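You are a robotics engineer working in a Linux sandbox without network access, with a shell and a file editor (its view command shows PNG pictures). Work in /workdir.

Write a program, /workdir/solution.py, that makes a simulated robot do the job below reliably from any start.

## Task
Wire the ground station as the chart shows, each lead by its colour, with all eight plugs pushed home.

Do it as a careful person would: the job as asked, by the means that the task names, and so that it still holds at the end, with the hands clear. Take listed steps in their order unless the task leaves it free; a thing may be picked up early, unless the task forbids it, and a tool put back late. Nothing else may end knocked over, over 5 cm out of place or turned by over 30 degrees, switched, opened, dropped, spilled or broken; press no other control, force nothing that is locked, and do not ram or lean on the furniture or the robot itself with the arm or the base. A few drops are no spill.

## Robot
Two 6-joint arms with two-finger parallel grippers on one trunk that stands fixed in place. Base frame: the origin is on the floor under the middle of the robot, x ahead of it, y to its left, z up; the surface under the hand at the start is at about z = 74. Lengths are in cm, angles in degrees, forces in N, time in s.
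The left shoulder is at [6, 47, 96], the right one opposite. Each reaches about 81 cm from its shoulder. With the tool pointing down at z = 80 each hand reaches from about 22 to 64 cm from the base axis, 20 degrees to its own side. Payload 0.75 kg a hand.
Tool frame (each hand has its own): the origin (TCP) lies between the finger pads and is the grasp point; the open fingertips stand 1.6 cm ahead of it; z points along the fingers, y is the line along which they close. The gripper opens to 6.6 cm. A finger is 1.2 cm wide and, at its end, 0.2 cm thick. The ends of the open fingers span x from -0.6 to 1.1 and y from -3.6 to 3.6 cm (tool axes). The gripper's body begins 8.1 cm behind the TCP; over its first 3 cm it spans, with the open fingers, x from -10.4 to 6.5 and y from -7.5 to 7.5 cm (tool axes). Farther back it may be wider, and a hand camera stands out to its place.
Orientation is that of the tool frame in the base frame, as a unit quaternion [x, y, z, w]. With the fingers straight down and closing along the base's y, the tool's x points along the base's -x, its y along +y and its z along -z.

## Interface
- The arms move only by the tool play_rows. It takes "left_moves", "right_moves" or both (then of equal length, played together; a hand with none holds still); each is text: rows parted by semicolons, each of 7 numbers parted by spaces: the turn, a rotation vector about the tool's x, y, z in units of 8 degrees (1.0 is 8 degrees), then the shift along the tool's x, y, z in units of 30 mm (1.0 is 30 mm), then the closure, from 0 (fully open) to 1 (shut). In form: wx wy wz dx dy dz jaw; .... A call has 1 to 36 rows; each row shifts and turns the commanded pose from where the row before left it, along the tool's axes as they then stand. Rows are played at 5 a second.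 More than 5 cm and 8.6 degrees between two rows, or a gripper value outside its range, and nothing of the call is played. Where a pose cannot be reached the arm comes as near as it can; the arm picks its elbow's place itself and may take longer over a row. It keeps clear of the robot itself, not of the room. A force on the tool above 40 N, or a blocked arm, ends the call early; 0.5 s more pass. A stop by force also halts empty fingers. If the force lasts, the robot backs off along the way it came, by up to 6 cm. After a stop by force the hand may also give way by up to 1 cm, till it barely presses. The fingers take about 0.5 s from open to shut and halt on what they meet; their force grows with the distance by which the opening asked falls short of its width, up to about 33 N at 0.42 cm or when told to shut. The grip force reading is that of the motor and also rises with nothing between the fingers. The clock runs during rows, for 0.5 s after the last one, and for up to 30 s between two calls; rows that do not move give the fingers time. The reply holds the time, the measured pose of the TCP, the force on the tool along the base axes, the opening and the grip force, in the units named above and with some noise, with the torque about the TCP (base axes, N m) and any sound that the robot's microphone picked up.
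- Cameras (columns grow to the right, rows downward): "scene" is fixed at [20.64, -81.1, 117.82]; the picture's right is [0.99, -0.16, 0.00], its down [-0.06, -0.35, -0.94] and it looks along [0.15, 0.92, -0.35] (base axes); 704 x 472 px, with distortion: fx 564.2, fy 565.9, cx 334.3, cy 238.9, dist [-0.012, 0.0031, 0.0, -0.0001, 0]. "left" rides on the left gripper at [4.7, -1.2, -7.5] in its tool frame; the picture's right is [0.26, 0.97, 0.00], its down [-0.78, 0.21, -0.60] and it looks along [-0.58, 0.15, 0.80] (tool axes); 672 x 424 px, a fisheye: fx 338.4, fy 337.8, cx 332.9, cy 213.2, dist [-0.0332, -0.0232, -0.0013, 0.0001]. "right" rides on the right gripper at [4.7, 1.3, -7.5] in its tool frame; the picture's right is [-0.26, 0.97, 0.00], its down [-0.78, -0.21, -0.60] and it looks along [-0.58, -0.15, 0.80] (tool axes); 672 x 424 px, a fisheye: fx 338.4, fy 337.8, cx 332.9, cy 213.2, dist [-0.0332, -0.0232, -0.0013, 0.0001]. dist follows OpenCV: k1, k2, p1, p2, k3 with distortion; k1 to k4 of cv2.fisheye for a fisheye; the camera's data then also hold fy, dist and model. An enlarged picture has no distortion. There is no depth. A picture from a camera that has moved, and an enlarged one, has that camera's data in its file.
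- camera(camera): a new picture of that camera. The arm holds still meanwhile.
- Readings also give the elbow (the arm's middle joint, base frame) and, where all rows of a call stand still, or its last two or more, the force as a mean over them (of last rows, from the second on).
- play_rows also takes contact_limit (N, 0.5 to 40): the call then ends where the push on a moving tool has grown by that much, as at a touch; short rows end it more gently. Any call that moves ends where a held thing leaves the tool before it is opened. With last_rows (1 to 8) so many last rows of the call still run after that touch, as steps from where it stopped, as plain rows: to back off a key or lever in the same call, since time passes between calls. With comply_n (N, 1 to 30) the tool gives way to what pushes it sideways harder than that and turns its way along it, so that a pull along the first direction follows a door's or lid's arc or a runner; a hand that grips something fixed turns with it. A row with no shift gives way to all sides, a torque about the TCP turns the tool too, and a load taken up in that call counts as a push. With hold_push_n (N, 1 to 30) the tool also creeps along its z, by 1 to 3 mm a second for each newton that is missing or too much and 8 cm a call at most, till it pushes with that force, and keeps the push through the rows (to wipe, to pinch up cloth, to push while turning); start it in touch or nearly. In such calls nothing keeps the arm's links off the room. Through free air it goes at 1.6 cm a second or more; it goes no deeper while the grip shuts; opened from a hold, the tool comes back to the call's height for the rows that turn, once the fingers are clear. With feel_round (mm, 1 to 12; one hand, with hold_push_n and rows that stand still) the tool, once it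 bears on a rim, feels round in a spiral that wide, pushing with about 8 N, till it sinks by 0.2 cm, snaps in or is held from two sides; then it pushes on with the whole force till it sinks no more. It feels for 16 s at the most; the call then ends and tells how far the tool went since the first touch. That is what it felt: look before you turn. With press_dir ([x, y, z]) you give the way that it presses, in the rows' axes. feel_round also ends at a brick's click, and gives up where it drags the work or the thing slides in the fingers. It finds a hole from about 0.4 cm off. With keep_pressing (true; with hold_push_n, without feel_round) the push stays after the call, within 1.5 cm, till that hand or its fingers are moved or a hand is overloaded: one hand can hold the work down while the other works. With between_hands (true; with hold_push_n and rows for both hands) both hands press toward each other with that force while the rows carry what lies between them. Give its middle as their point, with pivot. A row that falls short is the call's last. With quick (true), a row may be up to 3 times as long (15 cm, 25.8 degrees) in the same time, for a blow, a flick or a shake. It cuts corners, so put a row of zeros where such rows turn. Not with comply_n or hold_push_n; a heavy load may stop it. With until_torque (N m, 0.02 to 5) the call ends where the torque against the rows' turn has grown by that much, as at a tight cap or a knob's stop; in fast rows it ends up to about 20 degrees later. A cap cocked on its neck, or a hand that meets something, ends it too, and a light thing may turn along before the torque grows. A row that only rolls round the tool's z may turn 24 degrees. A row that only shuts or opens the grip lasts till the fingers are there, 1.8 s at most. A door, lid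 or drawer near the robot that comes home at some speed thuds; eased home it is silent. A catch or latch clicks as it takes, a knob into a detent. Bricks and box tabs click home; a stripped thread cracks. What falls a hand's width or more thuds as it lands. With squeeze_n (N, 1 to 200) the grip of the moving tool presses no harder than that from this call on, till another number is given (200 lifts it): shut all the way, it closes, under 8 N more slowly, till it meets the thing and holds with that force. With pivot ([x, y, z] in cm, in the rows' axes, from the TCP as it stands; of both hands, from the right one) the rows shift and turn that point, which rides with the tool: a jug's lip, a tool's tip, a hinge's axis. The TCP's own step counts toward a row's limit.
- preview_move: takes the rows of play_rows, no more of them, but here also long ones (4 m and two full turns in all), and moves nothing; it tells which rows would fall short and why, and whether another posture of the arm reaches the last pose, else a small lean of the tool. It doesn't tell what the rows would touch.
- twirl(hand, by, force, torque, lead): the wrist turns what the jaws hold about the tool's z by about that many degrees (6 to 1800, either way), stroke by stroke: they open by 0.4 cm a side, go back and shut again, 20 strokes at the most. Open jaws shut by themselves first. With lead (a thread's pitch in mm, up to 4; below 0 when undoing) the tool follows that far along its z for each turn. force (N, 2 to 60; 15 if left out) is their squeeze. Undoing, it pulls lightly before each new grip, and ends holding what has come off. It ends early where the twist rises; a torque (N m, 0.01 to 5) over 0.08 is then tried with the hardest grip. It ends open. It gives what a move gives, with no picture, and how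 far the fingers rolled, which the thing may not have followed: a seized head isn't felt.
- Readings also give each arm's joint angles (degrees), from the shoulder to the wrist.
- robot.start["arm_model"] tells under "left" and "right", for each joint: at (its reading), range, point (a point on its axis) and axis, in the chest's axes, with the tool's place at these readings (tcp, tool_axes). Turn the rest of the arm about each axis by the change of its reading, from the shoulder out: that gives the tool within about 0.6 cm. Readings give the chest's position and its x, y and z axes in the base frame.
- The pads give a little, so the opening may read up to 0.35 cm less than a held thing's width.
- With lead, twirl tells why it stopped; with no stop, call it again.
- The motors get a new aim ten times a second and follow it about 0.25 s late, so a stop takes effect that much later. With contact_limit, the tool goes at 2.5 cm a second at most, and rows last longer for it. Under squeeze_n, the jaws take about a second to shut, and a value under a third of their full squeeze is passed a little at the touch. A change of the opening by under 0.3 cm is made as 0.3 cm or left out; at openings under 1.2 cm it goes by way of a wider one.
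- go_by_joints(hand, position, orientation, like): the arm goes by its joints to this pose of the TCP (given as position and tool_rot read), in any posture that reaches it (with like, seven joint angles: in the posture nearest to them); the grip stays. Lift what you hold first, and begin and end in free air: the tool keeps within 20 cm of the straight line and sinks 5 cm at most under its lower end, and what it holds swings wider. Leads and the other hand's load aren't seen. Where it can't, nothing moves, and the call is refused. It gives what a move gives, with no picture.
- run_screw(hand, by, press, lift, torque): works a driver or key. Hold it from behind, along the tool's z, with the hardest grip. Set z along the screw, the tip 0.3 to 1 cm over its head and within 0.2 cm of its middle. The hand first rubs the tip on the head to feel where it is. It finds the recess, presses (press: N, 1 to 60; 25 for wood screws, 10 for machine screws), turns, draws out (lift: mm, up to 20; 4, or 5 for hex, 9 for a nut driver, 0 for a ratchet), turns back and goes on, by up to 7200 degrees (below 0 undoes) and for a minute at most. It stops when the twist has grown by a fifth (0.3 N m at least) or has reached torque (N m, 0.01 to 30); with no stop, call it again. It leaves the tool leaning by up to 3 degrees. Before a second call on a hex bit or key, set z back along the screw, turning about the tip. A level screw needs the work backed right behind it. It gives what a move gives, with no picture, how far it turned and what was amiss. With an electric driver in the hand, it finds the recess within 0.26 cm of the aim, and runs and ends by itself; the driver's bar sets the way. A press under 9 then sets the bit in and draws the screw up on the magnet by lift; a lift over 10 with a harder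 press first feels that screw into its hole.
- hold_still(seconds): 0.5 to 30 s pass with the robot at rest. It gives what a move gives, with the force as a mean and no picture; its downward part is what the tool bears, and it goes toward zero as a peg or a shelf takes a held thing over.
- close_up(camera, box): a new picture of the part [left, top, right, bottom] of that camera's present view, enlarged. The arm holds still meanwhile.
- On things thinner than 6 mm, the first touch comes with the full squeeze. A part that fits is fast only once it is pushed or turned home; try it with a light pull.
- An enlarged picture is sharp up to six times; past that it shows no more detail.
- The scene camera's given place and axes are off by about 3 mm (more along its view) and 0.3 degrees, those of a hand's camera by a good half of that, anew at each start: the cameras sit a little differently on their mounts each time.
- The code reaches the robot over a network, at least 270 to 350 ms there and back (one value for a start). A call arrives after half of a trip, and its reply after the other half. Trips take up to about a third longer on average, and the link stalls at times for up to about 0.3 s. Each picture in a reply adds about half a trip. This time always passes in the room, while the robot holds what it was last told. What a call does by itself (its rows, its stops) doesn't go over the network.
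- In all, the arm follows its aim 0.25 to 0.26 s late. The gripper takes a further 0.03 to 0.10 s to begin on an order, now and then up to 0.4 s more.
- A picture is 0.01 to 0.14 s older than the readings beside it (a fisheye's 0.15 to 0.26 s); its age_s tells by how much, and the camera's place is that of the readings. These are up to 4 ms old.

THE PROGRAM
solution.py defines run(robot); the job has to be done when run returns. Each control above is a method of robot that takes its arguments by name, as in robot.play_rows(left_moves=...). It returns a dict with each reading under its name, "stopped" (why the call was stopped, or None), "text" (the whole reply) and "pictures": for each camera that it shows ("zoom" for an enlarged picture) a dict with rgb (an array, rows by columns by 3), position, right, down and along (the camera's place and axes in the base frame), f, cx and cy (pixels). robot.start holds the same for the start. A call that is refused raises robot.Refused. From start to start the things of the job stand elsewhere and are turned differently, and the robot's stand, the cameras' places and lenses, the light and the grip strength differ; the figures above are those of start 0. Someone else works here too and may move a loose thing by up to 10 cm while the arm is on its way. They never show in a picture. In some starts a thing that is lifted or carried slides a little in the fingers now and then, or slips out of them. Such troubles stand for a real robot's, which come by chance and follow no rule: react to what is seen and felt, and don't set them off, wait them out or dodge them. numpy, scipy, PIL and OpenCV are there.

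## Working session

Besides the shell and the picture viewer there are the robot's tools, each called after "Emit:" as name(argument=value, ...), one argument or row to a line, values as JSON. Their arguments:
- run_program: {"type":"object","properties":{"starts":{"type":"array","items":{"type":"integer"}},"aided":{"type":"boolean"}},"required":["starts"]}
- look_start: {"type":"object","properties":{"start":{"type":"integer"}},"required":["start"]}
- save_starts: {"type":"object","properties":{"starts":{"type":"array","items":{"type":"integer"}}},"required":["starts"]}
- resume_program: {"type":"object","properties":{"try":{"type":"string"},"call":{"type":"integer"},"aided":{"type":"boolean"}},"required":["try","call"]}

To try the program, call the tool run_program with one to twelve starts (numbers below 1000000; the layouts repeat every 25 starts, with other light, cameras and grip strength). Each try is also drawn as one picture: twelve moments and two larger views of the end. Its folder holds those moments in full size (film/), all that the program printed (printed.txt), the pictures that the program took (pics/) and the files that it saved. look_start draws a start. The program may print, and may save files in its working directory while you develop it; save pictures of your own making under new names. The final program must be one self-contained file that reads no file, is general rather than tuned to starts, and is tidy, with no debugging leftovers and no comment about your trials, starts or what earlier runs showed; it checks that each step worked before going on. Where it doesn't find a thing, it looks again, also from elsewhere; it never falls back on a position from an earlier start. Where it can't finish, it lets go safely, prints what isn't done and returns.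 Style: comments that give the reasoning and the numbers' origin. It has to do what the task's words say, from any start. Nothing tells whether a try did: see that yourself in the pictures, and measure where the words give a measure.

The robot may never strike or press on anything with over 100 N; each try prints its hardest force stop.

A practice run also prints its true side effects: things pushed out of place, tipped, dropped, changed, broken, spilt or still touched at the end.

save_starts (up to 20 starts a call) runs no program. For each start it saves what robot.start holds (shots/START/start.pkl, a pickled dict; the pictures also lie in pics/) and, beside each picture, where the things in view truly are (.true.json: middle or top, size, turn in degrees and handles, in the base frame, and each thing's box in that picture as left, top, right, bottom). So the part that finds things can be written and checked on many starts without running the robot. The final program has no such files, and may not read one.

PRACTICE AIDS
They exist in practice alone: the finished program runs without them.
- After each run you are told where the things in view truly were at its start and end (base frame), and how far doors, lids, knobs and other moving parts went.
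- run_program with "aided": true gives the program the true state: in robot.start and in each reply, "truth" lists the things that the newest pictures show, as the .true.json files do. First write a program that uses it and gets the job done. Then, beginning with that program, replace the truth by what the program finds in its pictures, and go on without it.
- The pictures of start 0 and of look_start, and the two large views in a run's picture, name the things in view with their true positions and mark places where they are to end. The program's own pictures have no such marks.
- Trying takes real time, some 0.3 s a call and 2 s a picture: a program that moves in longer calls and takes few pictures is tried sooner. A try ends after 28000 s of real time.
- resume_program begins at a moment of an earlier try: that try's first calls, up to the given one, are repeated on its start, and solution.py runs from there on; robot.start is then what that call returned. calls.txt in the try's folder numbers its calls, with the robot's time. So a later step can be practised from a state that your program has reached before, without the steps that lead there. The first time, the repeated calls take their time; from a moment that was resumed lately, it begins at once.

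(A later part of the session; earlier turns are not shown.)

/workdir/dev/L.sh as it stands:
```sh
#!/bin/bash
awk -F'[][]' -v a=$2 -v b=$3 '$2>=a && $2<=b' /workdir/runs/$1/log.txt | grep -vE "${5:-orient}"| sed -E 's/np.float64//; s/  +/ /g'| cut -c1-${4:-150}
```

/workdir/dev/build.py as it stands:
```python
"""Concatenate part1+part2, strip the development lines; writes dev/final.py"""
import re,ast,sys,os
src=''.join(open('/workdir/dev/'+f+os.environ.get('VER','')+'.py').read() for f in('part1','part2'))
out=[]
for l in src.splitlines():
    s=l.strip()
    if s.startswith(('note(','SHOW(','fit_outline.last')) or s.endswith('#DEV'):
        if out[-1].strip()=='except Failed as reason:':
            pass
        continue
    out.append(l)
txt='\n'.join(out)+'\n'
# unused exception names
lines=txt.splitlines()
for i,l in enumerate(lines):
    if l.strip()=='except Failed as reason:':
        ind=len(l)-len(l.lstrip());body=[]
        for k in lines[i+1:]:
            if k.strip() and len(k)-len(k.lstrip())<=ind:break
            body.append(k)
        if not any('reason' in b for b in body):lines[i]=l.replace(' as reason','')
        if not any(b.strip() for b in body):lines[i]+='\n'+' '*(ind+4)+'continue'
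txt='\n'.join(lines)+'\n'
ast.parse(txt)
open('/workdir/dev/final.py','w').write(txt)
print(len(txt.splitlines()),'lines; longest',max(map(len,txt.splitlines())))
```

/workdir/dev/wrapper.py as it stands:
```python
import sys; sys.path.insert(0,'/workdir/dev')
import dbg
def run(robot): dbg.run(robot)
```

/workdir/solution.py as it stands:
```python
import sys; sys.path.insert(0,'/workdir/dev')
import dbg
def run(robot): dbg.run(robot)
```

```bash
cd /workdir; dev/L.sh 022_start71 338 386 200; cat dev/dbg.py
```

```text
[338] down [0.9 2.8 2.3] [0.12 0.15 0.18]
[339] width 1.3
[343] plug [(39, 106), (14, 14), (0, 8)] [ 0.63 -0.03 -0.33 -0.19 -3.46 -1.46]
[343] plug [(51, 104), (14, 17), (4, 13)] [ 0.88 -0.1 -0.51 -0.26 -8.39 -1.45]
[343] mouth ok [(25, 30), (34, 34)] [-0. 0.02 0.02 0.02 -0.02 0.01]
[345] plug [(41, 104), (14, 17), (4, 15)] [ 0. 0. 0.01 -0.12 -0.95 0.15]
[345] mouth ok [(26, 32), (34, 34)] [ 0.01 0.01 0.02 0.02 -0.03 0. ]
[345] creep [-0.78 -0.01 -0.04] [-9.4 -9.6 1.3]
[346] creep [-0.61 0.1 0.06] [-9.6 -9.7 1.9]
[347] creep [-0.42 0. 0.05] [-8.2 -9.8 1.6]
[348] creep [-0.3 0.08 0.04] [-9.3 -9.4 1.7]
[349] creep [-0.11 -0.02 -0.12] [-8. -8.8 2.4]
[350] push 2 [ 0.39 -0.12 -0.02] [-8.6 -8.4 0.5] [ 0.3 -0.1 -0.2] [0. 0. 0.]
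[351] push 4 [ 0.51 -0.13 -0.04] [-11.5 -9.4 0.8] [-0.1 0. 0.2] [0. 0. 0.]
[352] push 6 [ 0.59 -0.15 -0.02] [-15.5 -9.6 0.8] [-0.2 0. 0.2] [0. 0. 0.]
[353] push 8 [ 0.67 -0.13 -0.03] [-10. 0.2 2.8] [-0.2 0.2 0. ] [0. 0. 0.]
[354] push 10 [ 0.69 -0.15 -0.03] [-16.1 -6. 3.2] [-0.3 0.2 0. ] [1. 1.4 0.4]
[355] push 12 [ 0.7 -0.13 -0.03] [-17.7 -3.7 2.6] [-0.3 0.2 0.1] [2.1 4. 0.5]
[356] push 14 [ 0.78 -0.11 -0.03] [-13.7 1.3 3.6] [-0.1 -0.2 -0.1] [2.1 4. 0.5]
[357] push 16 [ 0.81 -0.11 -0.03] [-22.8 -5.5 3.7] [-0.1 -0.2 0. ] [2.7 5.6 1.2]
[358] push 18 [ 0.82 -0.11 -0.03] [-32. -16.1 1. ] [-0.3 -0.2 0.1] [-0.3 1.9 0.5]
[359] push 20 [ 0.83 -0.11 -0.03] [-21.3 -0.7 3.9] [-0.1 -0.2 0.1] [3.1 6. 1.2]
[360] TEXT stopped in row 5 (right hand): the force on the tool passed its limit at 40 N (the readings are from after the stop); the commanded pose is now the measured one
[361] RETRY
[362] pull 2 [ 0.83 -0.09 -0.04] [10.1 9.4 -1.2] [ 0. -0.1 0.3] [ 0.1 0.3 -1.8]
[363] pull 4 [-0.43 0.81 -0.18] [ 2.1 2.7 -0.5] [0.1 1. 0.8] [ 0.1 0.3 -1.8]
[366] plug [(44, 106), (13, 17), (4, 16)] [ 0.07 -0. -0.11 -0.24 -0.44 0.78]
[366] mouth ok [(31, 31), (34, 34)] [ 0.01 -0.01 -0.01 -0.01 -0.01 -0.01]
[366] creep [-0.84 0.13 0.01] [-9.2 -9.2 1.8]
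[367] creep [-0.63 0.06 0.02] [-9.5 -8.4 1.5]
[368] creep [-0.44 0.12 0. ] [-9.7 -9.4 2.6]
[369] creep [-0.26 0.06 -0. ] [-9.7 -9.2 1.4]
[370] creep [-0.01 -0.02 0.1 ] [-7.7 -9.4 1.3]
[371] push 2 [ 0.48 -0.31 0.01] [ -9.8 -10.1 0.6] [-0.1 -0.1 -0.1] [0. 0. 0.]
[372] push 4 [ 0.49 -0.12 -0.08] [-6.7 -2.1 0.3] [-0. -0. 0.3] [ 2.5 3.6 -0.5]
[373] push 6 [ 0.73 -0.08 -0.07] [-15.9 -11. 1.9] [-0. -0.1 0.2] [ 2.5 3.6 -0.5]
[374] push 8 [ 0.75 -0.1 -0.09] [-23.1 -16.6 4.2] [-0.2 -0. 0.1] [-1.2 0.1 1. ]
[375] push 10 [ 0.75 -0.1 -0.08] [-20.9 -11.6 2.2] [-0.2 -0. -0. ] [-2.8 -1. 1.4]
[376] push 12 [ 0.75 -0.11 -0.07] [-19.4 -8.3 0.5] [-0.3 -0. 0.2] [-2.7 -0.5 1. ]
[377] push 14 [ 0.75 -0.1 -0.08] [-18.5 -4.9 3.3] [-0.2 0.1 0.2] [-1. 1.8 2. ]
[378] push 16 [ 0.76 -0.11 -0.08] [-18.7 -5.4 2.2] [-0.2 -0. -0. ] [1.5 3.8 2.5]
[379] push 18 [ 0.82 -0.11 -0.09] [-19.1 -1. 1. ] [-0.1 -0. -0.3] [1.5 3.8 2.5]
[380] push 20 [ 0.86 -0.1 -0.08] [-21.3 -0.1 1.7] [-0.1 -0.1 -0. ] [4.7 8.5 2.7]
[381] push 22 [ 0.9 -0.04 -0.05] [-26.8 -4.4 2.3] [ 0. -0.4 -0. ] [ 6.1 10. 3.2]
[382] TEXT stopped in row 4 (right hand): the force on the tool passed its limit at 40 N (the readings are from after the stop); the commanded pose is now the measured one
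"""Development wrapper: logs views and fits of core."""
import sys,os,pickle,builtins,traceback
import numpy as np,cv2
np.set_printoptions(precision=2,suppress=True,linewidth=250)
def load():
    src=''.join(open('/workdir/dev/'+f+os.environ.get('VER','')+'.py').read() for f in('part1','part2'))
    open('/workdir/dev/core.py','w').write(src) if os.access('/workdir/dev/core.py',os.W_OK) else None
    import types
    m=types.ModuleType('core');m.CALLS=[0];m.note=lambda *a:None
    import linecache;linecache.cache['core']=(len(src),None,src.splitlines(True),'core')
    exec(compile(src,'core','exec'),m.__dict__);return m
def overlay(v,lasts):
    im=np.clip(v.rgb[...,::-1],0,255).astype(np.uint8).copy()
    for f,m,c,px,*_ in lasts:
        for b,g in zip(px,m):cv2.circle(im,tuple((b*16).astype(int)),16,(0,255,0) if g else (255,0,255),-1,cv2.LINE_AA,4)
    return np.ascontiguousarray(im[::-1,::-1])
def slim(r):
    r=dict(r)
    if r.get('pictures'):
        r['pictures']={k:{**p,'rgb':cv2.imencode('.png',p['rgb'],[cv2.IMWRITE_PNG_COMPRESSION,1])[1]} for k,p in r['pictures'].items()}
    return r
def fat(r):
    for p in (r.get('pictures') or {}).values():p['rgb']=cv2.imdecode(p['rgb'],1)
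    return r
class Spy:
    def __init__(s,robot,m,replay):
        s.r=robot;s.m=m;s.Refused=robot.Refused;s.t=0;s.pic=None;s.truth=None;s.upto=0;s.tape=open('tape.pkl','wb')
        if replay:
            s.old=open('/workdir/runs/'+replay[0]+'/tape.pkl','rb');s.upto=replay[1];s.start=fat(pickle.load(s.old))
        else:s.start=robot.start
        pickle.dump(slim(s.start),s.tape);m.LIVE=lambda:m.CALLS[0]>=s.upto
    def __getattr__(s,n):
        def g(**k):
            if s.m.CALLS[0]<s.upto:
                r=fat(pickle.load(s.old));assert r['call'][0]==n,(r['call'],n)
            else:r=getattr(s.r,n)(**k)
            pickle.dump({**slim(r),'call':(n,k)},s.tape);s.tape.flush()
            s.m.CALLS[0]+=1;s.t=r.get('t',s.t)
            if r.get('pictures'):s.pic=list(r['pictures'].values())[0];s.truth=r.get('truth')
            extra=[l for l in r.get('text','').splitlines() if not l.startswith(('left','right','chest','t:','stops so far'))] if n in('play_rows','go_by_joints') else []
            if extra:s.m.note('TEXT',' | '.join(extra)[:300])
            return r
        return g
def run(robot,entry=None,keep=True,replay=None):
    m=load();log=[];spy=Spy(robot,m,replay);out=open('log.txt','w');os.makedirs('ov',exist_ok=True);os.makedirs('raw',exist_ok=True)
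    def note(*a):
        if m.LIVE():print(f'[{m.CALLS[0]}]',*a,file=out,flush=True)
    m.note=note
    look=m.Arm.look;fo=m.fit_outline
    def look2(arm,*a,**k):
        v=look(arm,*a,**k);v.n=m.CALLS[0];v.lasts=[]
        cv2.imwrite(f'ov/{v.n:03d}.jpg',overlay(v,[]))
        if keep:
            p=dict(spy.pic);p['rgb']=cv2.imencode('.jpg',p['rgb'],[1,97,cv2.IMWRITE_JPEG_SAMPLING_FACTOR,cv2.IMWRITE_JPEG_SAMPLING_FACTOR_444])[1]
            v.rec=dict(pic=p,blockers=list(v.blockers),camera=arm.camera,pose=arm.pose,read=arm.read,base=arm.base,side=arm.side,joints=arm.joints,mount=arm.mount,opening=arm.opening,truth=spy.truth,fits=[])
            pickle.dump(v.rec,open(f'raw/{v.n:03d}.pkl','wb'))
        return v
    lasts={}
    def show(view,last):
        if isinstance(last,m.Fit):last=lasts[id(last)]
        if hasattr(view,'n'):
            view.lasts.append(last);cv2.imwrite(f'ov/{view.n:03d}.jpg',overlay(view,view.lasts))
    m.SHOW=show
    def fo2(view,prior,outline,spread,reaches,*a,**k):
        fo2.last=(np.zeros((0,2)),[],[],[],[],np.zeros(6))
        r=fo(view,prior,outline,spread,reaches,*a,**k)
        caller=sys._getframe(1).f_code.co_name
        lasts[id(r)]=fo2.last
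        if caller in('fit_station','sight') and hasattr(view,'rec'):
            view.rec['fits'].append(dict(prior=prior,pose=r.pose,shares=r.shares,doubt=spread,step=r.step,reaches=reaches,caller=caller));pickle.dump(view.rec,open(f'raw/{view.n:03d}.pkl','wb'))
        return r
    fs=m.fit_station
    def fs2(view,*a):
        r=fs(view,*a);show(view,r);return r
    m.fit_station=fs2
    fp=m.Job.fit_plug
    def fp2(job,view,colour,prior,doubt,*a,**k):
        both=fp(job,view,colour,prior,doubt,*a,**k);r=both[0]
        if hasattr(view,'rec'):
            view.rec['fits'].append(dict(prior=prior,pose=r.pose,shares=r.shares,doubt=doubt,step=r.step,colour=colour,caller='plug '+sys._getframe(1).f_code.co_name));pickle.dump(view.rec,open(f'raw/{view.n:03d}.pkl','wb'))
        return both
    m.Job.fit_plug=fp2
    m.Arm.look=look2;m.fit_outline=fo2
    try:(entry or (lambda m,r:m.run(r)))(m,spy)
    except Exception:
        note(traceback.format_exc());print('CRASH')
```

```bash
cd /workdir; python dev/build.py; (python dev/mock.py 1 0 3 & python dev/mock.py 3 0.07 25; wait) 2>&1 | tail -20; cp dev/final.py solution.py
```

```text
1473 lines; longest 157
[199] ===== black [-15.   6.] right 15 MONITOR DC IN
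[225] ===== black [-6.95 21.55] left 15 POWER OUT A
[276] END 8
[3] ===== black [-10.69  20.41] left 15 POWER OUT A
[33] ===== black [-14.57  14.39] left 25 [-11.  27.]
[47] ===== red [-6.65  8.52] left 25 POWER OUT B
[75] ===== red [-4.42  1.73] right 25 RECEIVER DC IN
[119] ===== red RECEIVER DC IN right 25 RECEIVER DC IN
[148] ===== yellow [ -5.56 -10.87] right 25 RECEIVER AV OUT
[186] ===== black POWER OUT A left 15 [-15.  21.]
[191] FAILED mock stop
[209] ===== white [-11.74 -16.  ] right 25 MONITOR AV IN
[239] ===== yellow [-6.29 -3.68] right 25 RECORDER AV IN
[270] ===== black [-11.  27.] left 25 MONITOR DC IN
[307] ===== yellow RECEIVER AV OUT right 25 RECEIVER AV OUT
[349] ===== black [-10.69  20.41] left 25 MONITOR DC IN
[376] ===== white [-13.51 -23.01] right 15 RECORDER AV OUT
[426] END 8
```

Emit:
run_program(
  starts=[28],
)

```text
start 28: the program ran to its end; ended at 545 s after 298 calls; force stops 0; side effects: none; picture: runs/023_start28/film.png
truly, at the start (base frame, cm): power lead middle [33.6, -3.8, 74.3]; power plug middle [43.4, 3.1, 74.7], turned -72.0 degrees; power plug middle [45.6, -3.7, 74.7], turned -72.0 degrees; power lead middle [27.8, 18.2, 74.3]; power plug middle [39.4, 15.0, 74.7], turned -123.0 degrees; power plug middle [35.5, 9.0, 74.7], turned -123.0 degrees; video lead middle [32.4, -13.9, 74.3]; video plug middle [43.7, -9.1, 74.7], turned -84.0 degrees; video plug middle [44.4, -16.3, 74.7], turned -84.0 degrees; video lead middle [25.9, -22.0, 74.3]; video plug middle [38.2, -21.4, 74.7], turned -104.0 degrees; video plug middle [36.4, -28.4, 74.7], turned -104.0 degrees; propeller carton middle [42.0, 36.0, 74.9], turned -6.0 degrees; brown pizza-style box right front ear middle [32.6, 46.4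, 74.1], turned to -0.0 degrees (shut 90.0, open 0.0)
truly, at the end (base frame, cm): power lead middle [38.1, 7.3, 76.2]; power plug middle [49.3, 11.6, 78.4], turned -90.0 degrees; power plug middle [49.3, 4.2, 78.4], turned -90.0 degrees; power lead middle [39.8, 4.2, 76.6]; power plug middle [49.2, 16.4, 78.4], turned -90.0 degrees; power plug middle [49.3, -8.6, 78.4], turned -90.0 degrees; video lead middle [41.2, -11.4, 76.9]; video plug middle [49.5, -22.2, 78.4], turned -91.0 degrees; video plug middle [49.5, -0.6, 78.4], turned -89.0 degrees; video lead middle [38.2, -20.9, 76.2]; video plug middle [49.5, -27.0, 78.4], turned -90.0 degrees; propeller carton middle [42.0, 36.0, 74.9], turned -6.0 degrees; brown pizza-style box right side middle [41.8, 46.4, 74.1], turned to 0.0 degrees (shut 90.0, open 0.0); brown pizza-style box wall top middle [30.0, 57.5, 74.1], turned to -0.0 degrees (shut 90.0, open 0.0); brown pizza-style box front wall middle [32.8, 57.5, 74.1], turned to -0.0 degrees (shut 90.0, open 0.0); brown pizza-style box inner wall middle [27.3, 57.5, 74.1], turned to -0.0 degrees (shut 90.0, open 0.0)
truly, parts that move: brown pizza-style box right front ear turns from 90 (shut) to 0 (open) degrees: -0 at the start, -0 to -0 on the way, -0 at the end; brown pizza-style box right side turns from 90 (shut) to 0 (open) degrees: 0 at the start, 0 to 0 on the way, 0 at the end; brown pizza-style box wall top turns from 90 (shut) to 0 (open) degrees: -0 at the start, -0 to -0 on the way, -0 at the end; brown pizza-style box right lid wing turns from 90 (shut) to 0 (open) degrees: 0 at the start, 0 to 0 on the way, 0 at the end; brown pizza-style box right back ear turns from 90 (shut) to 0 (open) degrees: 0 at the start, 0 to 0 on the way, 0 at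 the end; brown pizza-style box front wall turns from 90 (shut) to 0 (open) degrees: -0 at the start, -0 to -0 on the way, -0 at the end; brown pizza-style box inner wall turns from 90 (shut) to 0 (open) degrees: -0 at the start, -0 to -0 on the way, -0 at the end
```

```bash
cd /workdir; cp solution.py dev/fallback_v8.py; cp dev/part1.py dev/part1_v8.py; cp dev/part2.py dev/part2_v8.py; cp dev/wrapper.py solution.py
```

```text
(no output)
```

Emit:
run_program(
  starts=[102,104,105,106,110,112,115,116,117,118,119,123],
)

```text
start 102: the program ran to its end; ended at 726 s after 375 calls; force stops 0; side effects: none; picture: runs/024_start102/film.png
truly, at the start (base frame, cm): power lead middle [32.1, 6.3, 74.3]; power plug middle [43.8, 3.6, 74.7], turned -120.0 degrees; power plug middle [40.1, -2.7, 74.7], turned -121.0 degrees; power lead middle [33.7, 14.7, 74.4]; power plug middle [45.3, 17.3, 74.7], turned -91.0 degrees; power plug middle [45.1, 11.0, 74.7], turned -94.0 degrees; video lead middle [29.0, -12.9, 74.3]; video plug middle [39.8, -7.2, 74.7], turned -79.0 degrees; video plug middle [41.2, -14.3, 74.7], turned -79.0 degrees; video lead middle [31.9, -21.1, 74.3]; video plug middle [43.7, -17.7, 74.7], turned -92.0 degrees; video plug middle [43.5, -24.9, 74.7], turned -92.0 degrees; propeller carton middle [42.0, 36.0, 74.9], turned -6.0 degrees
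truly, at the end (base frame, cm): power lead middle [45.0, 12.7, 76.9]; power plug middle [49.3, 4.2, 78.4], turned -91.0 degrees; power plug middle [49.3, 11.6, 78.4], turned -91.0 degrees; power lead middle [43.4, 5.6, 76.7]; power plug middle [49.3, -8.6, 78.4], turned -90.0 degrees; power plug middle [49.2, 16.4, 78.5], turned -90.0 degrees; video lead middle [39.1, -11.4, 76.4]; video plug middle [49.5, -0.6, 78.4], turned -90.0 degrees; video plug middle [49.5, -22.2, 78.4], turned -90.0 degrees; video lead middle [38.2, -21.0, 76.2]; video plug middle [49.5, -14.6, 78.4], turned -90.0 degrees; video plug middle [49.5, -27.0, 78.4], turned -90.0 degrees; brown pizza-style box right front ear middle [32.6, 46.4, 74.1], turned to -0.0 degrees (shut 90.0, open 0.0); brown pizza-style box right side middle [41.8, 46.4, 74.1], turned to 0.0 degrees (shut 90.0, open 0.0); brown pizza-style box wall top middle [30.0, 57.5, 74.1], turned to -0.0 degrees (shut 90.0, open 0.0); brown pizza-style box front wall middle [32.8, 57.5, 74.1], turned to -0.0 degrees (shut 90.0, open 0.0)
truly, parts that move: brown pizza-style box right front ear turns from 90 (shut) to 0 (open) degrees: -0 at the start, -0 to -0 on the way, -0 at the end; brown pizza-style box right side turns from 90 (shut) to 0 (open) degrees: 0 at the start, 0 to 0 on the way, 0 at the end; brown pizza-style box wall top turns from 90 (shut) to 0 (open) degrees: -0 at the start, -0 to -0 on the way, -0 at the end; brown pizza-style box right back ear turns from 90 (shut) to 0 (open) degrees: 0 at the start, 0 to 0 on the way, 0 at the end; brown pizza-style box front wall turns from 90 (shut) to 0 (open) degrees: -0 at the start, -0 to -0 on the way, -0 at the end

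start 104: the program ran to its end; ended at 721 s after 349 calls; force stops 0; side effects: none; picture: runs/024_start104/film.png
truly, at the start (base frame, cm): power lead middle [30.5, 2.9, 74.3]; power plug middle [42.5, 3.3, 74.7], turned -105.0 degrees; power plug middle [40.6, -3.7, 74.7], turned -106.0 degrees; power lead middle [35.5, 13.4, 74.3]; power plug middle [45.0, 20.9, 74.7], turned -69.0 degrees; power plug middle [47.5, 14.1, 74.7], turned -69.0 degrees; video lead middle [29.2, -7.1, 74.3]; video plug middle [41.1, -9.8, 74.7], turned -120.0 degrees; video plug middle [37.6, -16.0, 74.7], turned -120.0 degrees; video lead middle [32.5, -21.4, 74.3]; video plug middle [44.6, -23.5, 74.7], turned -117.0 degrees; video plug middle [41.3, -29.9, 74.7], turned -117.0 degrees; propeller carton middle [42.0, 36.0, 74.9], turned -6.0 degrees
truly, at the end (base frame, cm): power lead middle [38.9, 6.9, 77.3]; power plug middle [49.3, 11.6, 78.4], turned -90.0 degrees; power plug middle [49.3, 4.2, 78.4], turned -90.0 degrees; power lead middle [39.7, 4.1, 76.4]; power plug middle [49.2, 16.4, 78.4], turned -89.0 degrees; power plug middle [49.3, -8.5, 78.4], turned -92.0 degrees; video lead middle [41.2, -11.3, 76.9]; video plug middle [49.5, -22.2, 78.4], turned -91.0 degrees; video plug middle [49.5, -0.6, 78.4], turned -89.0 degrees; video lead middle [38.2, -20.6, 76.2]; video plug middle [49.5, -14.6, 78.4], turned -90.0 degrees; video plug middle [49.5, -27.0, 78.4], turned -90.0 degrees; brown pizza-style box back wall middle [50.9, 57.5, 74.1], turned to -0.0 degrees (shut 90.0, open 0.0); brown pizza-style box right lid wing middle [59.7, 47.5, 74.1], turned to 0.0 degrees (shut 90.0, open 0.0); brown pizza-style box left side middle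 [41.8, 68.6, 74.1], turned to 0.0 degrees (shut 90.0, open 0.0); brown pizza-style box lid middle [59.5, 57.5, 74.1], turned to -0.0 degrees (shut 90.0, open 0.0)
truly, parts that move: brown pizza-style box right front ear turns from 90 (shut) to 0 (open) degrees: -0 at the start, -0 to -0 on the way, -0 at the end; brown pizza-style box right side turns from 90 (shut) to 0 (open) degrees: 0 at the start, 0 to 0 on the way, 0 at the end; brown pizza-style box wall top turns from 90 (shut) to 0 (open) degrees: -0 at the start, -0 to -0 on the way, -0 at the end; brown pizza-style box right back ear turns from 90 (shut) to 0 (open) degrees: 0 at the start, 0 to 0 on the way, 0 at the end; brown pizza-style box right lid wing turns from 90 (shut) to 0 (open) degrees: 0 at the start, 0 to 0 on the way, 0 at the end; brown pizza-style box back wall turns from 90 (shut) to 0 (open) degrees: -0 at the start, -0 to -0 on the way, -0 at the end; brown pizza-style box left side turns from 90 (shut) to 0 (open) degrees: 0 at the start, 0 to 0 on the way, 0 at the end; brown pizza-style box lid turns from 90 (shut) to 0 (open) degrees: -0 at the start, -0 to -0 on the way, -0 at the end

start 105: the program ran to its end; ended at 611 s after 323 calls; force stops 0; side effects: none; picture: runs/024_start105/film.png
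truly, at the start (base frame, cm): power lead middle [35.9, 3.4, 74.3]; power plug middle [47.7, 5.5, 74.7], turned -97.0 degrees; power plug middle [46.8, -1.6, 74.7], turned -97.0 degrees; power lead middle [26.5, 14.6, 74.3]; power plug middle [38.5, 15.6, 74.7], turned -102.0 degrees; power plug middle [37.0, 8.6, 74.7], turned -102.0 degrees; video lead middle [28.2, -2.0, 74.4]; video plug middle [39.4, 2.8, 74.7], turned -84.0 degrees; video plug middle [40.2, -4.4, 74.7], turned -84.0 degrees; video lead middle [29.5, -15.0, 74.3]; video plug middle [41.0, -19.3, 74.7], turned -127.0 degrees; video plug middle [36.6, -25.0, 74.7], turned -127.0 degrees; propeller carton middle [42.0, 36.0, 74.9], turned -6.0 degrees; brown pizza-style box right front ear middle [32.6, 46.4, 74.1], turned to -0.0 degrees (shut 90.0, open 0.0); brown pizza-style box right side middle [41.8, 46.4, 74.1], turned to 0.0 degrees (shut 90.0, open 0.0)
truly, at the end (base frame, cm): power lead middle [38.1, 8.7, 76.2]; power plug middle [49.3, 11.6, 78.4], turned -90.0 degrees; power plug middle [49.3, 4.2, 78.4], turned -90.0 degrees; power lead middle [39.7, 3.9, 76.8]; power plug middle [49.3, 16.4, 78.4], turned -90.0 degrees; power plug middle [49.2, -8.6, 78.4], turned -90.0 degrees; video lead middle [39.1, -11.4, 76.7]; video plug middle [49.5, -0.6, 78.4], turned -90.0 degrees; video plug middle [49.5, -22.2, 78.4], turned -90.0 degrees; video lead middle [38.2, -20.9, 76.2]; video plug middle [49.5, -27.0, 78.4], turned -90.0 degrees; propeller carton middle [42.0, 36.0, 74.9], turned -6.0 degrees; brown pizza-style box right side middle [41.8, 46.4, 74.1], turned to 0.0 degrees (shut 90.0, open 0.0); brown pizza-style box right back ear middle [50.9, 46.5, 74.1], turned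 to 0.0 degrees (shut 90.0, open 0.0); brown pizza-style box middle [41.8, 57.5, 74.1], turned -90.0 degrees; brown pizza-style box back wall middle [50.9, 57.5, 74.1], turned to -0.0 degrees (shut 90.0, open 0.0)
truly, parts that move: brown pizza-style box right front ear turns from 90 (shut) to 0 (open) degrees: -0 at the start, -0 to -0 on the way, -0 at the end; brown pizza-style box right side turns from 90 (shut) to 0 (open) degrees: 0 at the start, 0 to 0 on the way, 0 at the end; brown pizza-style box wall top turns from 90 (shut) to 0 (open) degrees: -0 at the start, -0 to -0 on the way, -0 at the end; brown pizza-style box right back ear turns from 90 (shut) to 0 (open) degrees: 0 at the start, 0 to 0 on the way, 0 at the end; brown pizza-style box back wall turns from 90 (shut) to 0 (open) degrees: -0 at the start, -0 to -0 on the way, -0 at the end

start 106: the program ran to its end; ended at 618 s after 307 calls; force stops 0; side effects: none; picture: runs/024_start106/film.png
truly, at the start (base frame, cm): power lead middle [39.7, 15.1, 74.3]; power plug middle [50.7, 20.2, 74.7], turned -80.0 degrees; power plug middle [51.5, 13.1, 74.7], turned -83.0 degrees; power lead middle [30.9, 23.2, 74.3]; power plug middle [42.6, 20.7, 74.7], turned -119.0 degrees; power plug middle [39.0, 14.4, 74.8], turned -120.0 degrees; video lead middle [31.2, 8.1, 74.3]; video plug middle [43.5, 7.4, 74.7], turned -109.0 degrees; video plug middle [40.9, 0.7, 74.7], turned -111.0 degrees; video lead middle [29.9, -15.8, 74.3]; video plug middle [42.1, -16.5, 74.7], turned -110.0 degrees; video plug middle [39.6, -23.2, 74.7], turned -110.0 degrees; propeller carton middle [47.0, 41.0, 74.9], turned -6.0 degrees
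truly, at the end (base frame, cm): power lead middle [43.1, 12.4, 76.2]; power plug middle [54.3, 16.6, 78.4], turned -90.0 degrees; power plug middle [54.3, 9.2, 78.4], turned -90.0 degrees; power lead middle [44.7, 8.8, 77.0]; power plug middle [54.3, 21.4, 78.4], turned -90.0 degrees; power plug middle [54.3, -3.6, 78.4], turned -91.0 degrees; video lead middle [44.1, -6.4, 76.5]; video plug middle [54.5, 4.4, 78.4], turned -90.0 degrees; video plug middle [54.5, -17.2, 78.4], turned -90.0 degrees; video lead middle [43.2, -16.0, 76.2]; video plug middle [54.5, -9.6, 78.4], turned -90.0 degrees; video plug middle [54.5, -22.0, 78.4], turned -90.0 degrees
truly, parts that move: brown pizza-style box right front ear turns from 90 (shut) to 0 (open) degrees: -0 at the start, -0 to -0 on the way, -0 at the end; brown pizza-style box right side turns from 90 (shut) to 0 (open) degrees: 0 at the start, 0 to 0 on the way, 0 at the end; brown pizza-style box inner wall turns from 90 (shut) to 0 (open) degrees: -0 at the start, -0 to -0 on the way, -0 at the end; brown pizza-style box right back ear turns from 90 (shut) to 0 (open) degrees: 0 at the start, 0 to 0 on the way, 0 at the end; brown pizza-style box right lid wing turns from 90 (shut) to 0 (open) degrees: 0 at the start, 0 to 0 on the way, 0 at the end

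start 110: the program ran to its end; ended at 760 s after 387 calls; force stops 1, the hardest at 40 N; side effects: none; picture: runs/024_start110/film.png
truly, at the start (base frame, cm): power lead middle [35.2, 5.8, 74.5]; power plug middle [46.9, 3.8, 74.7], turned -118.0 degrees; power plug middle [43.9, -2.5, 74.7], turned -120.0 degrees; power lead middle [33.4, 12.8, 74.3]; power plug middle [43.7, 19.2, 74.7], turned -75.0 degrees; power plug middle [45.5, 12.2, 74.7], turned -76.0 degrees; video lead middle [28.3, -15.4, 74.3]; video plug middle [38.5, -8.7, 74.7], turned -74.0 degrees; video plug middle [40.5, -15.7, 74.7], turned -74.0 degrees; video lead middle [31.3, -28.9, 74.3]; video plug middle [41.3, -21.7, 74.7], turned -71.0 degrees; video plug middle [43.6, -28.5, 74.7], turned -71.0 degrees; propeller carton middle [42.0, 36.0, 74.9], turned -6.0 degrees
truly, at the end (base frame, cm): power lead middle [38.0, 8.2, 76.8]; power plug middle [49.3, 11.6, 78.4], turned -135.0 degrees; power plug middle [49.3, 4.2, 78.4], turned -90.0 degrees; power lead middle [39.8, 4.2, 76.4]; power plug middle [49.3, 16.4, 78.4], turned -90.0 degrees; power plug middle [49.2, -8.5, 78.4], turned -93.0 degrees; video lead middle [39.9, -12.0, 77.7]; video plug middle [49.5, -22.2, 78.4], turned 66.0 degrees; video plug middle [49.5, -0.6, 78.4], turned -90.0 degrees; video lead middle [38.2, -21.0, 76.2]; video plug middle [49.5, -14.6, 78.4], turned -90.0 degrees; video plug middle [49.5, -27.0, 78.4], turned -90.0 degrees; propeller carton middle [42.0, 36.0, 74.9], turned -6.0 degrees; brown pizza-style box right front ear middle [32.6, 46.4, 74.1], turned to -0.0 degrees (shut 90.0, open 0.0); brown pizza-style box right side middle [41.8, 46.4,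 74.1], turned to 0.0 degrees (shut 90.0, open 0.0); brown pizza-style box wall top middle [30.0, 57.5, 74.1], turned to -0.0 degrees (shut 90.0, open 0.0)
truly, parts that move: brown pizza-style box right front ear turns from 90 (shut) to 0 (open) degrees: -0 at the start, -0 to -0 on the way, -0 at the end; brown pizza-style box right side turns from 90 (shut) to 0 (open) degrees: 0 at the start, 0 to 0 on the way, 0 at the end; brown pizza-style box wall top turns from 90 (shut) to 0 (open) degrees: -0 at the start, -0 to -0 on the way, -0 at the end; brown pizza-style box right back ear turns from 90 (shut) to 0 (open) degrees: 0 at the start, 0 to 0 on the way, 0 at the end; brown pizza-style box right lid wing turns from 90 (shut) to 0 (open) degrees: 0 at the start, 0 to 0 on the way, 0 at the end

start 112: the program ran to its end; ended at 606 s after 302 calls; force stops 0; side effects: none; picture: runs/024_start112/film.png
truly, at the start (base frame, cm): power lead middle [32.5, 2.9, 74.3]; power plug middle [43.4, 8.0, 74.7], turned -82.0 degrees; power plug middle [44.3, 0.9, 74.7], turned -82.0 degrees; power lead middle [29.5, 14.0, 74.3]; power plug middle [39.7, 20.5, 74.7], turned -75.0 degrees; power plug middle [41.6, 13.5, 74.7], turned -75.0 degrees; video lead middle [34.1, -17.5, 74.3]; video plug middle [42.9, -9.1, 74.7], turned -63.0 degrees; video plug middle [46.2, -15.5, 74.7], turned -64.0 degrees; video lead middle [34.5, -32.1, 74.3]; video plug middle [44.7, -25.2, 74.7], turned -73.0 degrees; video plug middle [46.8, -32.1, 74.7], turned -73.0 degrees; propeller carton middle [42.0, 36.0, 74.9], turned -6.0 degrees
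truly, at the end (base frame, cm): power lead middle [38.1, 7.4, 76.2]; power plug middle [49.3, 11.6, 78.4], turned -90.0 degrees; power plug middle [49.3, 4.2, 78.4], turned -90.0 degrees; power lead middle [39.6, 3.9, 77.0]; power plug middle [49.3, 16.4, 78.5], turned -90.0 degrees; power plug middle [49.3, -8.6, 78.4], turned -90.0 degrees; video lead middle [41.2, -11.4, 77.0]; video plug middle [49.5, -22.2, 78.4], turned -90.0 degrees; video plug middle [49.5, -0.6, 78.4], turned -89.0 degrees; video lead middle [38.2, -20.6, 76.2]; video plug middle [49.5, -14.6, 78.4], turned -90.0 degrees; video plug middle [49.5, -27.0, 78.4], turned -90.0 degrees; propeller carton middle [42.0, 36.0, 74.9], turned -6.0 degrees; brown pizza-style box right front ear middle [32.6, 46.4, 74.1], turned to -0.0 degrees (shut 90.0, open 0.0); brown pizza-style box right side middle [41.8, 46.4, 74.1], turned to 0.0 degrees (shut 90.0, open 0.0); brown pizza-style box wall top middle [30.0, 57.5, 74.1], turned to -0.0 degrees (shut 90.0, open 0.0)
truly, parts that move: brown pizza-style box right front ear turns from 90 (shut) to 0 (open) degrees: -0 at the start, -0 to -0 on the way, -0 at the end; brown pizza-style box right side turns from 90 (shut) to 0 (open) degrees: 0 at the start, 0 to 0 on the way, 0 at the end; brown pizza-style box wall top turns from 90 (shut) to 0 (open) degrees: -0 at the start, -0 to -0 on the way, -0 at the end; brown pizza-style box right back ear turns from 90 (shut) to 0 (open) degrees: 0 at the start, 0 to 0 on the way, 0 at the end; brown pizza-style box front wall turns from 90 (shut) to 0 (open) degrees: -0 at the start, -0 to -0 on the way, -0 at the end

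start 115: the program ran to its end; ended at 592 s after 314 calls; force stops 0; side effects: none; picture: runs/024_start115/film.png
truly, at the start (base frame, cm): power lead middle [31.8, -1.6, 74.3]; power plug middle [41.7, 5.2, 74.7], turned -73.0 degrees; power plug middle [43.8, -1.6, 74.7], turned -73.0 degrees; power lead middle [34.1, 23.2, 74.3]; power plug middle [46.1, 22.2, 74.7], turned -112.0 degrees; power plug middle [43.4, 15.6, 74.7], turned -112.0 degrees; video lead middle [32.1, -11.4, 74.3]; video plug middle [44.3, -10.7, 74.7], turned -104.0 degrees; video plug middle [42.6, -17.7, 74.7], turned -104.0 degrees; video lead middle [33.3, -31.1, 74.3]; video plug middle [43.7, -24.7, 74.7], turned -75.0 degrees; video plug middle [45.5, -31.6, 74.7], turned -75.0 degrees; propeller carton middle [42.0, 36.0, 74.9], turned -6.0 degrees
truly, at the end (base frame, cm): power lead middle [39.1, 5.0, 76.9]; power plug middle [49.3, 11.6, 78.4], turned -90.0 degrees; power plug middle [49.3, 4.2, 78.4], turned -90.0 degrees; power lead middle [39.7, 3.9, 76.7]; power plug middle [49.3, 16.4, 78.4], turned -89.0 degrees; power plug middle [49.2, -8.6, 78.5], turned -91.0 degrees; video lead middle [39.2, -11.4, 76.2]; video plug middle [49.5, -0.6, 78.4], turned -90.0 degrees; video plug middle [49.5, -22.2, 78.4], turned -90.0 degrees; video lead middle [39.6, -21.0, 76.5]; video plug middle [49.5, -27.0, 78.4], turned -90.0 degrees; video plug middle [49.5, -14.6, 78.4], turned -90.0 degrees; propeller carton middle [42.0, 36.0, 74.9], turned -6.0 degrees; brown pizza-style box right front ear middle [32.6, 46.4, 74.1], turned to -0.0 degrees (shut 90.0, open 0.0); brown pizza-style box right side middle [41.8, 46.4, 74.1], turned to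 0.0 degrees (shut 90.0, open 0.0); brown pizza-style box wall top middle [30.0, 57.5, 74.1], turned to -0.0 degrees (shut 90.0, open 0.0)
truly, parts that move: brown pizza-style box right front ear turns from 90 (shut) to 0 (open) degrees: -0 at the start, -0 to -0 on the way, -0 at the end; brown pizza-style box right side turns from 90 (shut) to 0 (open) degrees: 0 at the start, 0 to 0 on the way, 0 at the end; brown pizza-style box wall top turns from 90 (shut) to 0 (open) degrees: -0 at the start, -0 to -0 on the way, -0 at the end; brown pizza-style box right back ear turns from 90 (shut) to 0 (open) degrees: 0 at the start, 0 to 0 on the way, 0 at the end; brown pizza-style box right lid wing turns from 90 (shut) to 0 (open) degrees: 0 at the start, 0 to 0 on the way, 0 at the end

start 116: the program ran to its end; ended at 903 s after 425 calls; force stops 0; side effects: none; picture: runs/024_start116/film.png
truly, at the start (base frame, cm): power lead middle [28.8, 4.0, 74.4]; power plug middle [40.5, 4.0, 74.7], turned -108.0 degrees; power plug middle [38.9, -3.0, 74.7], turned -109.0 degrees; power lead middle [35.7, 8.2, 74.3]; power plug middle [43.5, 17.4, 74.7], turned -57.0 degrees; power plug middle [47.3, 11.3, 74.7], turned -58.0 degrees; video lead middle [27.5, -15.3, 74.3]; video plug middle [38.1, -9.2, 74.7], turned -77.0 degrees; video plug middle [39.7, -16.3, 74.7], turned -78.0 degrees; video lead middle [27.3, -25.8, 74.3]; video plug middle [38.9, -22.0, 74.7], turned -89.0 degrees; video plug middle [39.0, -29.2, 74.7], turned -89.0 degrees; propeller carton middle [42.0, 36.0, 74.9], turned -6.0 degrees
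truly, at the end (base frame, cm): power lead middle [42.5, 1.8, 76.5]; power plug middle [49.3, 11.6, 78.4], turned -89.0 degrees; power plug middle [49.3, 4.2, 78.4], turned -91.0 degrees; power lead middle [42.2, 3.4, 77.3]; power plug middle [49.2, 16.4, 78.5], turned -90.0 degrees; power plug middle [49.3, -8.6, 78.4], turned -69.0 degrees; video lead middle [41.3, -11.5, 77.2]; video plug middle [49.5, -22.2, 78.4], turned -91.0 degrees; video plug middle [49.5, -0.6, 78.4], turned -89.0 degrees; video lead middle [38.2, -20.6, 76.2]; video plug middle [49.5, -14.6, 78.4], turned -90.0 degrees; video plug middle [49.5, -27.0, 78.4], turned -90.0 degrees; propeller carton middle [42.0, 36.0, 74.9], turned -6.0 degrees; brown pizza-style box right front ear middle [32.6, 46.4, 74.1], turned to -0.0 degrees (shut 90.0, open 0.0); brown pizza-style box right side middle [41.8, 46.4, 74.1], turned to 0.0 degrees (shut 90.0, open 0.0); brown pizza-style box wall top middle [30.0, 57.5, 74.1], turned to -0.0 degrees (shut 90.0, open 0.0)
truly, parts that move: brown pizza-style box right front ear turns from 90 (shut) to 0 (open) degrees: -0 at the start, -0 to -0 on the way, -0 at the end; brown pizza-style box right side turns from 90 (shut) to 0 (open) degrees: 0 at the start, 0 to 0 on the way, 0 at the end; brown pizza-style box wall top turns from 90 (shut) to 0 (open) degrees: -0 at the start, -0 to -0 on the way, -0 at the end; brown pizza-style box right back ear turns from 90 (shut) to 0 (open) degrees: 0 at the start, 0 to 0 on the way, 0 at the end; brown pizza-style box right lid wing turns from 90 (shut) to 0 (open) degrees: 0 at the start, 0 to 0 on the way, 0 at the end; brown pizza-style box front wall turns from 90 (shut) to 0 (open) degrees: -0 at the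 start, -0 to -0 on the way, -0 at the end; brown pizza-style box inner wall turns from 90 (shut) to 0 (open) degrees: -0 at the start, -0 to -0 on the way, -0 at the end

start 117: the program ran to its end; ended at 617 s after 323 calls; force stops 0; side effects: none; picture: runs/024_start117/film.png
truly, at the start (base frame, cm): power lead middle [30.2, 5.0, 74.3]; power plug middle [42.1, 6.8, 74.7], turned -99.0 degrees; power plug middle [41.0, -0.3, 74.7], turned -99.0 degrees; power lead middle [31.7, 14.4, 74.3]; power plug middle [42.3, 20.1, 74.7], turned -79.0 degrees; power plug middle [43.7, 13.0, 74.7], turned -79.0 degrees; video lead middle [35.4, -10.9, 74.3]; video plug middle [47.2, -7.4, 74.7], turned -90.0 degrees; video plug middle [47.1, -14.6, 74.7], turned -91.0 degrees; video lead middle [34.1, -28.0, 74.3]; video plug middle [45.7, -24.2, 74.7], turned -89.0 degrees; video plug middle [45.9, -31.4, 74.7], turned -89.0 degrees; propeller carton middle [42.0, 36.0, 74.9], turned -6.0 degrees
truly, at the end (base frame, cm): power lead middle [39.0, 5.1, 76.9]; power plug middle [49.3, 11.6, 78.4], turned -90.0 degrees; power plug middle [49.3, 4.2, 78.4], turned -90.0 degrees; power lead middle [39.7, 4.0, 76.8]; power plug middle [49.3, 16.4, 78.4], turned -89.0 degrees; power plug middle [49.2, -8.6, 78.5], turned -91.0 degrees; video lead middle [39.1, -11.5, 76.5]; video plug middle [49.5, -0.6, 78.4], turned -90.0 degrees; video plug middle [49.5, -22.2, 78.4], turned -90.0 degrees; video lead middle [38.2, -20.6, 76.2]; video plug middle [49.5, -14.6, 78.4], turned -90.0 degrees; video plug middle [49.5, -27.0, 78.4], turned -90.0 degrees; propeller carton middle [42.0, 36.0, 74.9], turned -6.0 degrees; brown pizza-style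 box right side middle [41.8, 46.4, 74.1], turned to 0.0 degrees (shut 90.0, open 0.0); brown pizza-style box right back ear middle [50.9, 46.5, 74.1], turned to 0.0 degrees (shut 90.0, open 0.0); brown pizza-style box middle [41.8, 57.5, 74.1], turned -90.0 degrees
truly, parts that move: brown pizza-style box right front ear turns from 90 (shut) to 0 (open) degrees: -0 at the start, -0 to -0 on the way, -0 at the end; brown pizza-style box right side turns from 90 (shut) to 0 (open) degrees: 0 at the start, 0 to 0 on the way, 0 at the end; brown pizza-style box wall top turns from 90 (shut) to 0 (open) degrees: -0 at the start, -0 to -0 on the way, -0 at the end; brown pizza-style box right back ear turns from 90 (shut) to 0 (open) degrees: 0 at the start, 0 to 0 on the way, 0 at the end; brown pizza-style box right lid wing turns from 90 (shut) to 0 (open) degrees: 0 at the start, 0 to 0 on the way, 0 at the end

start 118: the program ran to its end; ended at 740 s after 392 calls; force stops 1, the hardest at 40 N; side effects: none; picture: runs/024_start118/film.png
truly, at the start (base frame, cm): power lead middle [38.5, -14.9, 74.3]; power plug middle [46.7, -6.2, 74.7], turned -61.0 degrees; power plug middle [50.3, -12.5, 74.7], turned -61.0 degrees; power lead middle [29.2, 0.1, 74.2]; power plug middle [41.2, 0.7, 74.7], turned -104.0 degrees; power plug middle [39.4, -6.2, 74.7], turned -104.0 degrees; video lead middle [38.0, -20.0, 74.5]; video plug middle [50.3, -17.0, 74.7], turned -91.0 degrees; video plug middle [49.2, -24.0, 74.7], turned -88.0 degrees; video lead middle [39.2, -30.7, 74.3]; video plug middle [51.1, -27.7, 74.7], turned -93.0 degrees; video plug middle [50.7, -34.9, 74.7], turned -93.0 degrees; propeller carton middle [47.0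, 26.0, 74.9], turned -6.0 degrees; brown pizza-style box right front ear middle [37.6, 36.4, 74.1], turned to -0.0 degrees (shut 90.0, open 0.0); brown pizza-style box right side middle [46.8, 36.4, 74.1], turned to 0.0 degrees (shut 90.0, open 0.0)
truly, at the end (base frame, cm): power lead middle [44.1, -4.8, 76.7]; power plug middle [54.3, 1.6, 78.4], turned -90.0 degrees; power plug middle [54.3, -5.8, 78.4], turned -90.0 degrees; power lead middle [44.7, -6.3, 76.6]; power plug middle [54.3, 6.3, 78.4], turned -88.0 degrees; power plug middle [54.2, -18.6, 78.5], turned -91.0 degrees; video lead middle [44.2, -21.5, 76.4]; video plug middle [54.5, -10.6, 78.4], turned -90.0 degrees; video plug middle [54.5, -32.2, 78.4], turned -90.0 degrees; video lead middle [43.2, -30.9, 76.2]; video plug middle [54.5, -24.6, 78.4], turned -90.0 degrees; video plug middle [54.5, -37.0, 78.4], turned -90.0 degrees; brown pizza-style box right front ear middle [37.6, 36.4, 74.1], turned to -0.0 degrees (shut 90.0, open 0.0); brown pizza-style box inner wall middle [32.3, 47.5, 74.1], turned to -0.0 degrees (shut 90.0, open 0.0); brown pizza-style box wall top middle [35.0, 47.5, 74.1], turned to -0.0 degrees (shut 90.0, open 0.0); brown pizza-style box front wall middle [37.8, 47.5, 74.1], turned to -0.0 degrees (shut 90.0, open 0.0)
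truly, parts that move: brown pizza-style box right front ear turns from 90 (shut) to 0 (open) degrees: -0 at the start, -0 to -0 on the way, -0 at the end; brown pizza-style box right side turns from 90 (shut) to 0 (open) degrees: 0 at the start, 0 to 0 on the way, 0 at the end; brown pizza-style box inner wall turns from 90 (shut) to 0 (open) degrees: -0 at the start, -0 to -0 on the way, -0 at the end; brown pizza-style box wall top turns from 90 (shut) to 0 (open) degrees: -0 at the start, -0 to -0 on the way, -0 at the end; brown pizza-style box front wall turns from 90 (shut) to 0 (open) degrees: -0 at the start, -0 to -0 on the way, -0 at the end; brown pizza-style box right back ear turns from 90 (shut) to 0 (open) degrees: 0 at the start, 0 to 0 on the way, 0 at the end; brown pizza-style box right lid wing turns from 90 (shut) to 0 (open) degrees: 0 at the start, 0 to 0 on the way, 0 at the end

start 119: the program ran to its end; ended at 653 s after 327 calls; force stops 0; side effects: none; picture: runs/024_start119/film.png
truly, at the start (base frame, cm): power lead middle [31.3, -2.7, 74.3]; power plug middle [42.8, 1.0, 74.7], turned -90.0 degrees; power plug middle [42.8, -6.2, 74.7], turned -90.0 degrees; power lead middle [33.9, 14.6, 74.3]; power plug middle [45.9, 12.9, 74.7], turned -116.0 degrees; power plug middle [42.7, 6.4, 74.7], turned -116.0 degrees; video lead middle [31.0, -17.8, 74.3]; video plug middle [43.0, -15.2, 74.7], turned -95.0 degrees; video plug middle [42.4, -22.4, 74.7], turned -95.0 degrees; video lead middle [32.4, -35.8, 74.3]; video plug middle [41.7, -27.8, 74.7], turned -66.0 degrees; video plug middle [44.6, -34.4, 74.7], turned -66.0 degrees; propeller carton middle [42.0, 31.0, 74.9], turned -6.0 degrees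; wiring chart middle [74.3, 3.0, 87.3], turned -89.0 degrees; brown pizza-style box right front ear middle [32.6, 41.4, 74.1], turned to -0.0 degrees (shut 90.0, open 0.0)
truly, at the end (base frame, cm): power lead middle [39.1, -0.1, 76.8]; power plug middle [49.3, 6.6, 78.4], turned -90.0 degrees; power plug middle [49.3, -0.8, 78.4], turned -90.0 degrees; power lead middle [39.7, -1.2, 76.7]; power plug middle [49.3, 11.4, 78.4], turned -88.0 degrees; power plug middle [49.3, -13.6, 78.4], turned -90.0 degrees; video lead middle [41.2, -16.3, 77.0]; video plug middle [49.5, -27.2, 78.4], turned -90.0 degrees; video plug middle [49.5, -5.6, 78.4], turned -90.0 degrees; video lead middle [38.2, -25.6, 76.2]; video plug middle [49.5, -19.6, 78.4], turned -90.0 degrees; video plug middle [49.5, -32.0, 78.4], turned -90.0 degrees; brown pizza-style box right front ear middle [32.6, 41.4, 74.1], turned to -0.0 degrees (shut 90.0, open 0.0); propeller carton middle [42.0, 31.0, 74.9], turned -6.0 degrees; brown pizza-style box right side middle [41.8, 41.4, 74.1], turned to 0.0 degrees (shut 90.0, open 0.0); brown pizza-style box wall top middle [30.0, 52.5, 74.1], turned to -0.0 degrees (shut 90.0, open 0.0)
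truly, parts that move: brown pizza-style box right front ear turns from 90 (shut) to 0 (open) degrees: -0 at the start, -0 to -0 on the way, -0 at the end; brown pizza-style box right side turns from 90 (shut) to 0 (open) degrees: 0 at the start, 0 to 0 on the way, 0 at the end; brown pizza-style box wall top turns from 90 (shut) to 0 (open) degrees: -0 at the start, -0 to -0 on the way, -0 at the end; brown pizza-style box right back ear turns from 90 (shut) to 0 (open) degrees: 0 at the start, 0 to 0 on the way, 0 at the end

start 123: the program ran to its end; ended at 717 s after 358 calls; force stops 0; side effects: none; picture: runs/024_start123/film.png
truly, at the start (base frame, cm): power lead middle [33.7, 6.7, 74.3]; power plug middle [45.7, 7.7, 74.7], turned -102.0 degrees; power plug middle [44.2, 0.7, 74.7], turned -102.0 degrees; power lead middle [29.7, 20.5, 74.3]; power plug middle [41.5, 22.8, 74.7], turned -96.0 degrees; power plug middle [40.7, 15.6, 74.7], turned -96.0 degrees; video lead middle [27.7, -8.4, 74.3]; video plug middle [39.9, -8.8, 74.7], turned -109.0 degrees; video plug middle [37.5, -15.6, 74.7], turned -109.0 degrees; video lead middle [29.7, -22.4, 74.3]; video plug middle [42.0, -23.3, 74.7], turned -111.0 degrees; video plug middle [39.3, -30.0, 74.7], turned -111.0 degrees; propeller carton middle [42.0, 36.0, 74.9], turned -6.0 degrees
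truly, at the end (base frame, cm): power lead middle [38.1, 7.6, 76.2]; power plug middle [49.3, 11.6, 78.4], turned -90.0 degrees; power plug middle [49.2, 4.2, 78.4], turned -89.0 degrees; power lead middle [41.0, 3.9, 77.5]; power plug middle [49.3, -8.6, 78.4], turned -90.0 degrees; power plug middle [49.2, 16.4, 78.4], turned -89.0 degrees; video lead middle [41.1, -11.3, 76.9]; video plug middle [49.5, -22.2, 78.4], turned -91.0 degrees; video plug middle [49.5, -0.6, 78.4], turned -89.0 degrees; video lead middle [38.2, -20.6, 76.1]; video plug middle [49.5, -27.0, 78.4], turned -90.0 degrees; propeller carton middle [42.0, 36.0, 74.9], turned -6.0 degrees; brown pizza-style box right front ear middle [32.6, 46.4, 74.1], turned to -0.0 degrees (shut 90.0, open 0.0); brown pizza-style box right side middle [41.8, 46.4, 74.1], turned to 0.0 degrees (shut 90.0, open 0.0); brown pizza-style box wall top middle [30.0, 57.5, 74.1], turned to -0.0 degrees (shut 90.0, open 0.0); brown pizza-style box front wall middle [32.8, 57.5, 74.1], turned to -0.0 degrees (shut 90.0, open 0.0)
truly, parts that move: brown pizza-style box right front ear turns from 90 (shut) to 0 (open) degrees: -0 at the start, -0 to -0 on the way, -0 at the end; brown pizza-style box right side turns from 90 (shut) to 0 (open) degrees: 0 at the start, 0 to 0 on the way, 0 at the end; brown pizza-style box wall top turns from 90 (shut) to 0 (open) degrees: -0 at the start, -0 to -0 on the way, -0 at the end; brown pizza-style box right back ear turns from 90 (shut) to 0 (open) degrees: 0 at the start, 0 to 0 on the way, 0 at the end; brown pizza-style box front wall turns from 90 (shut) to 0 (open) degrees: -0 at the start, -0 to -0 on the way, -0 at the end
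```

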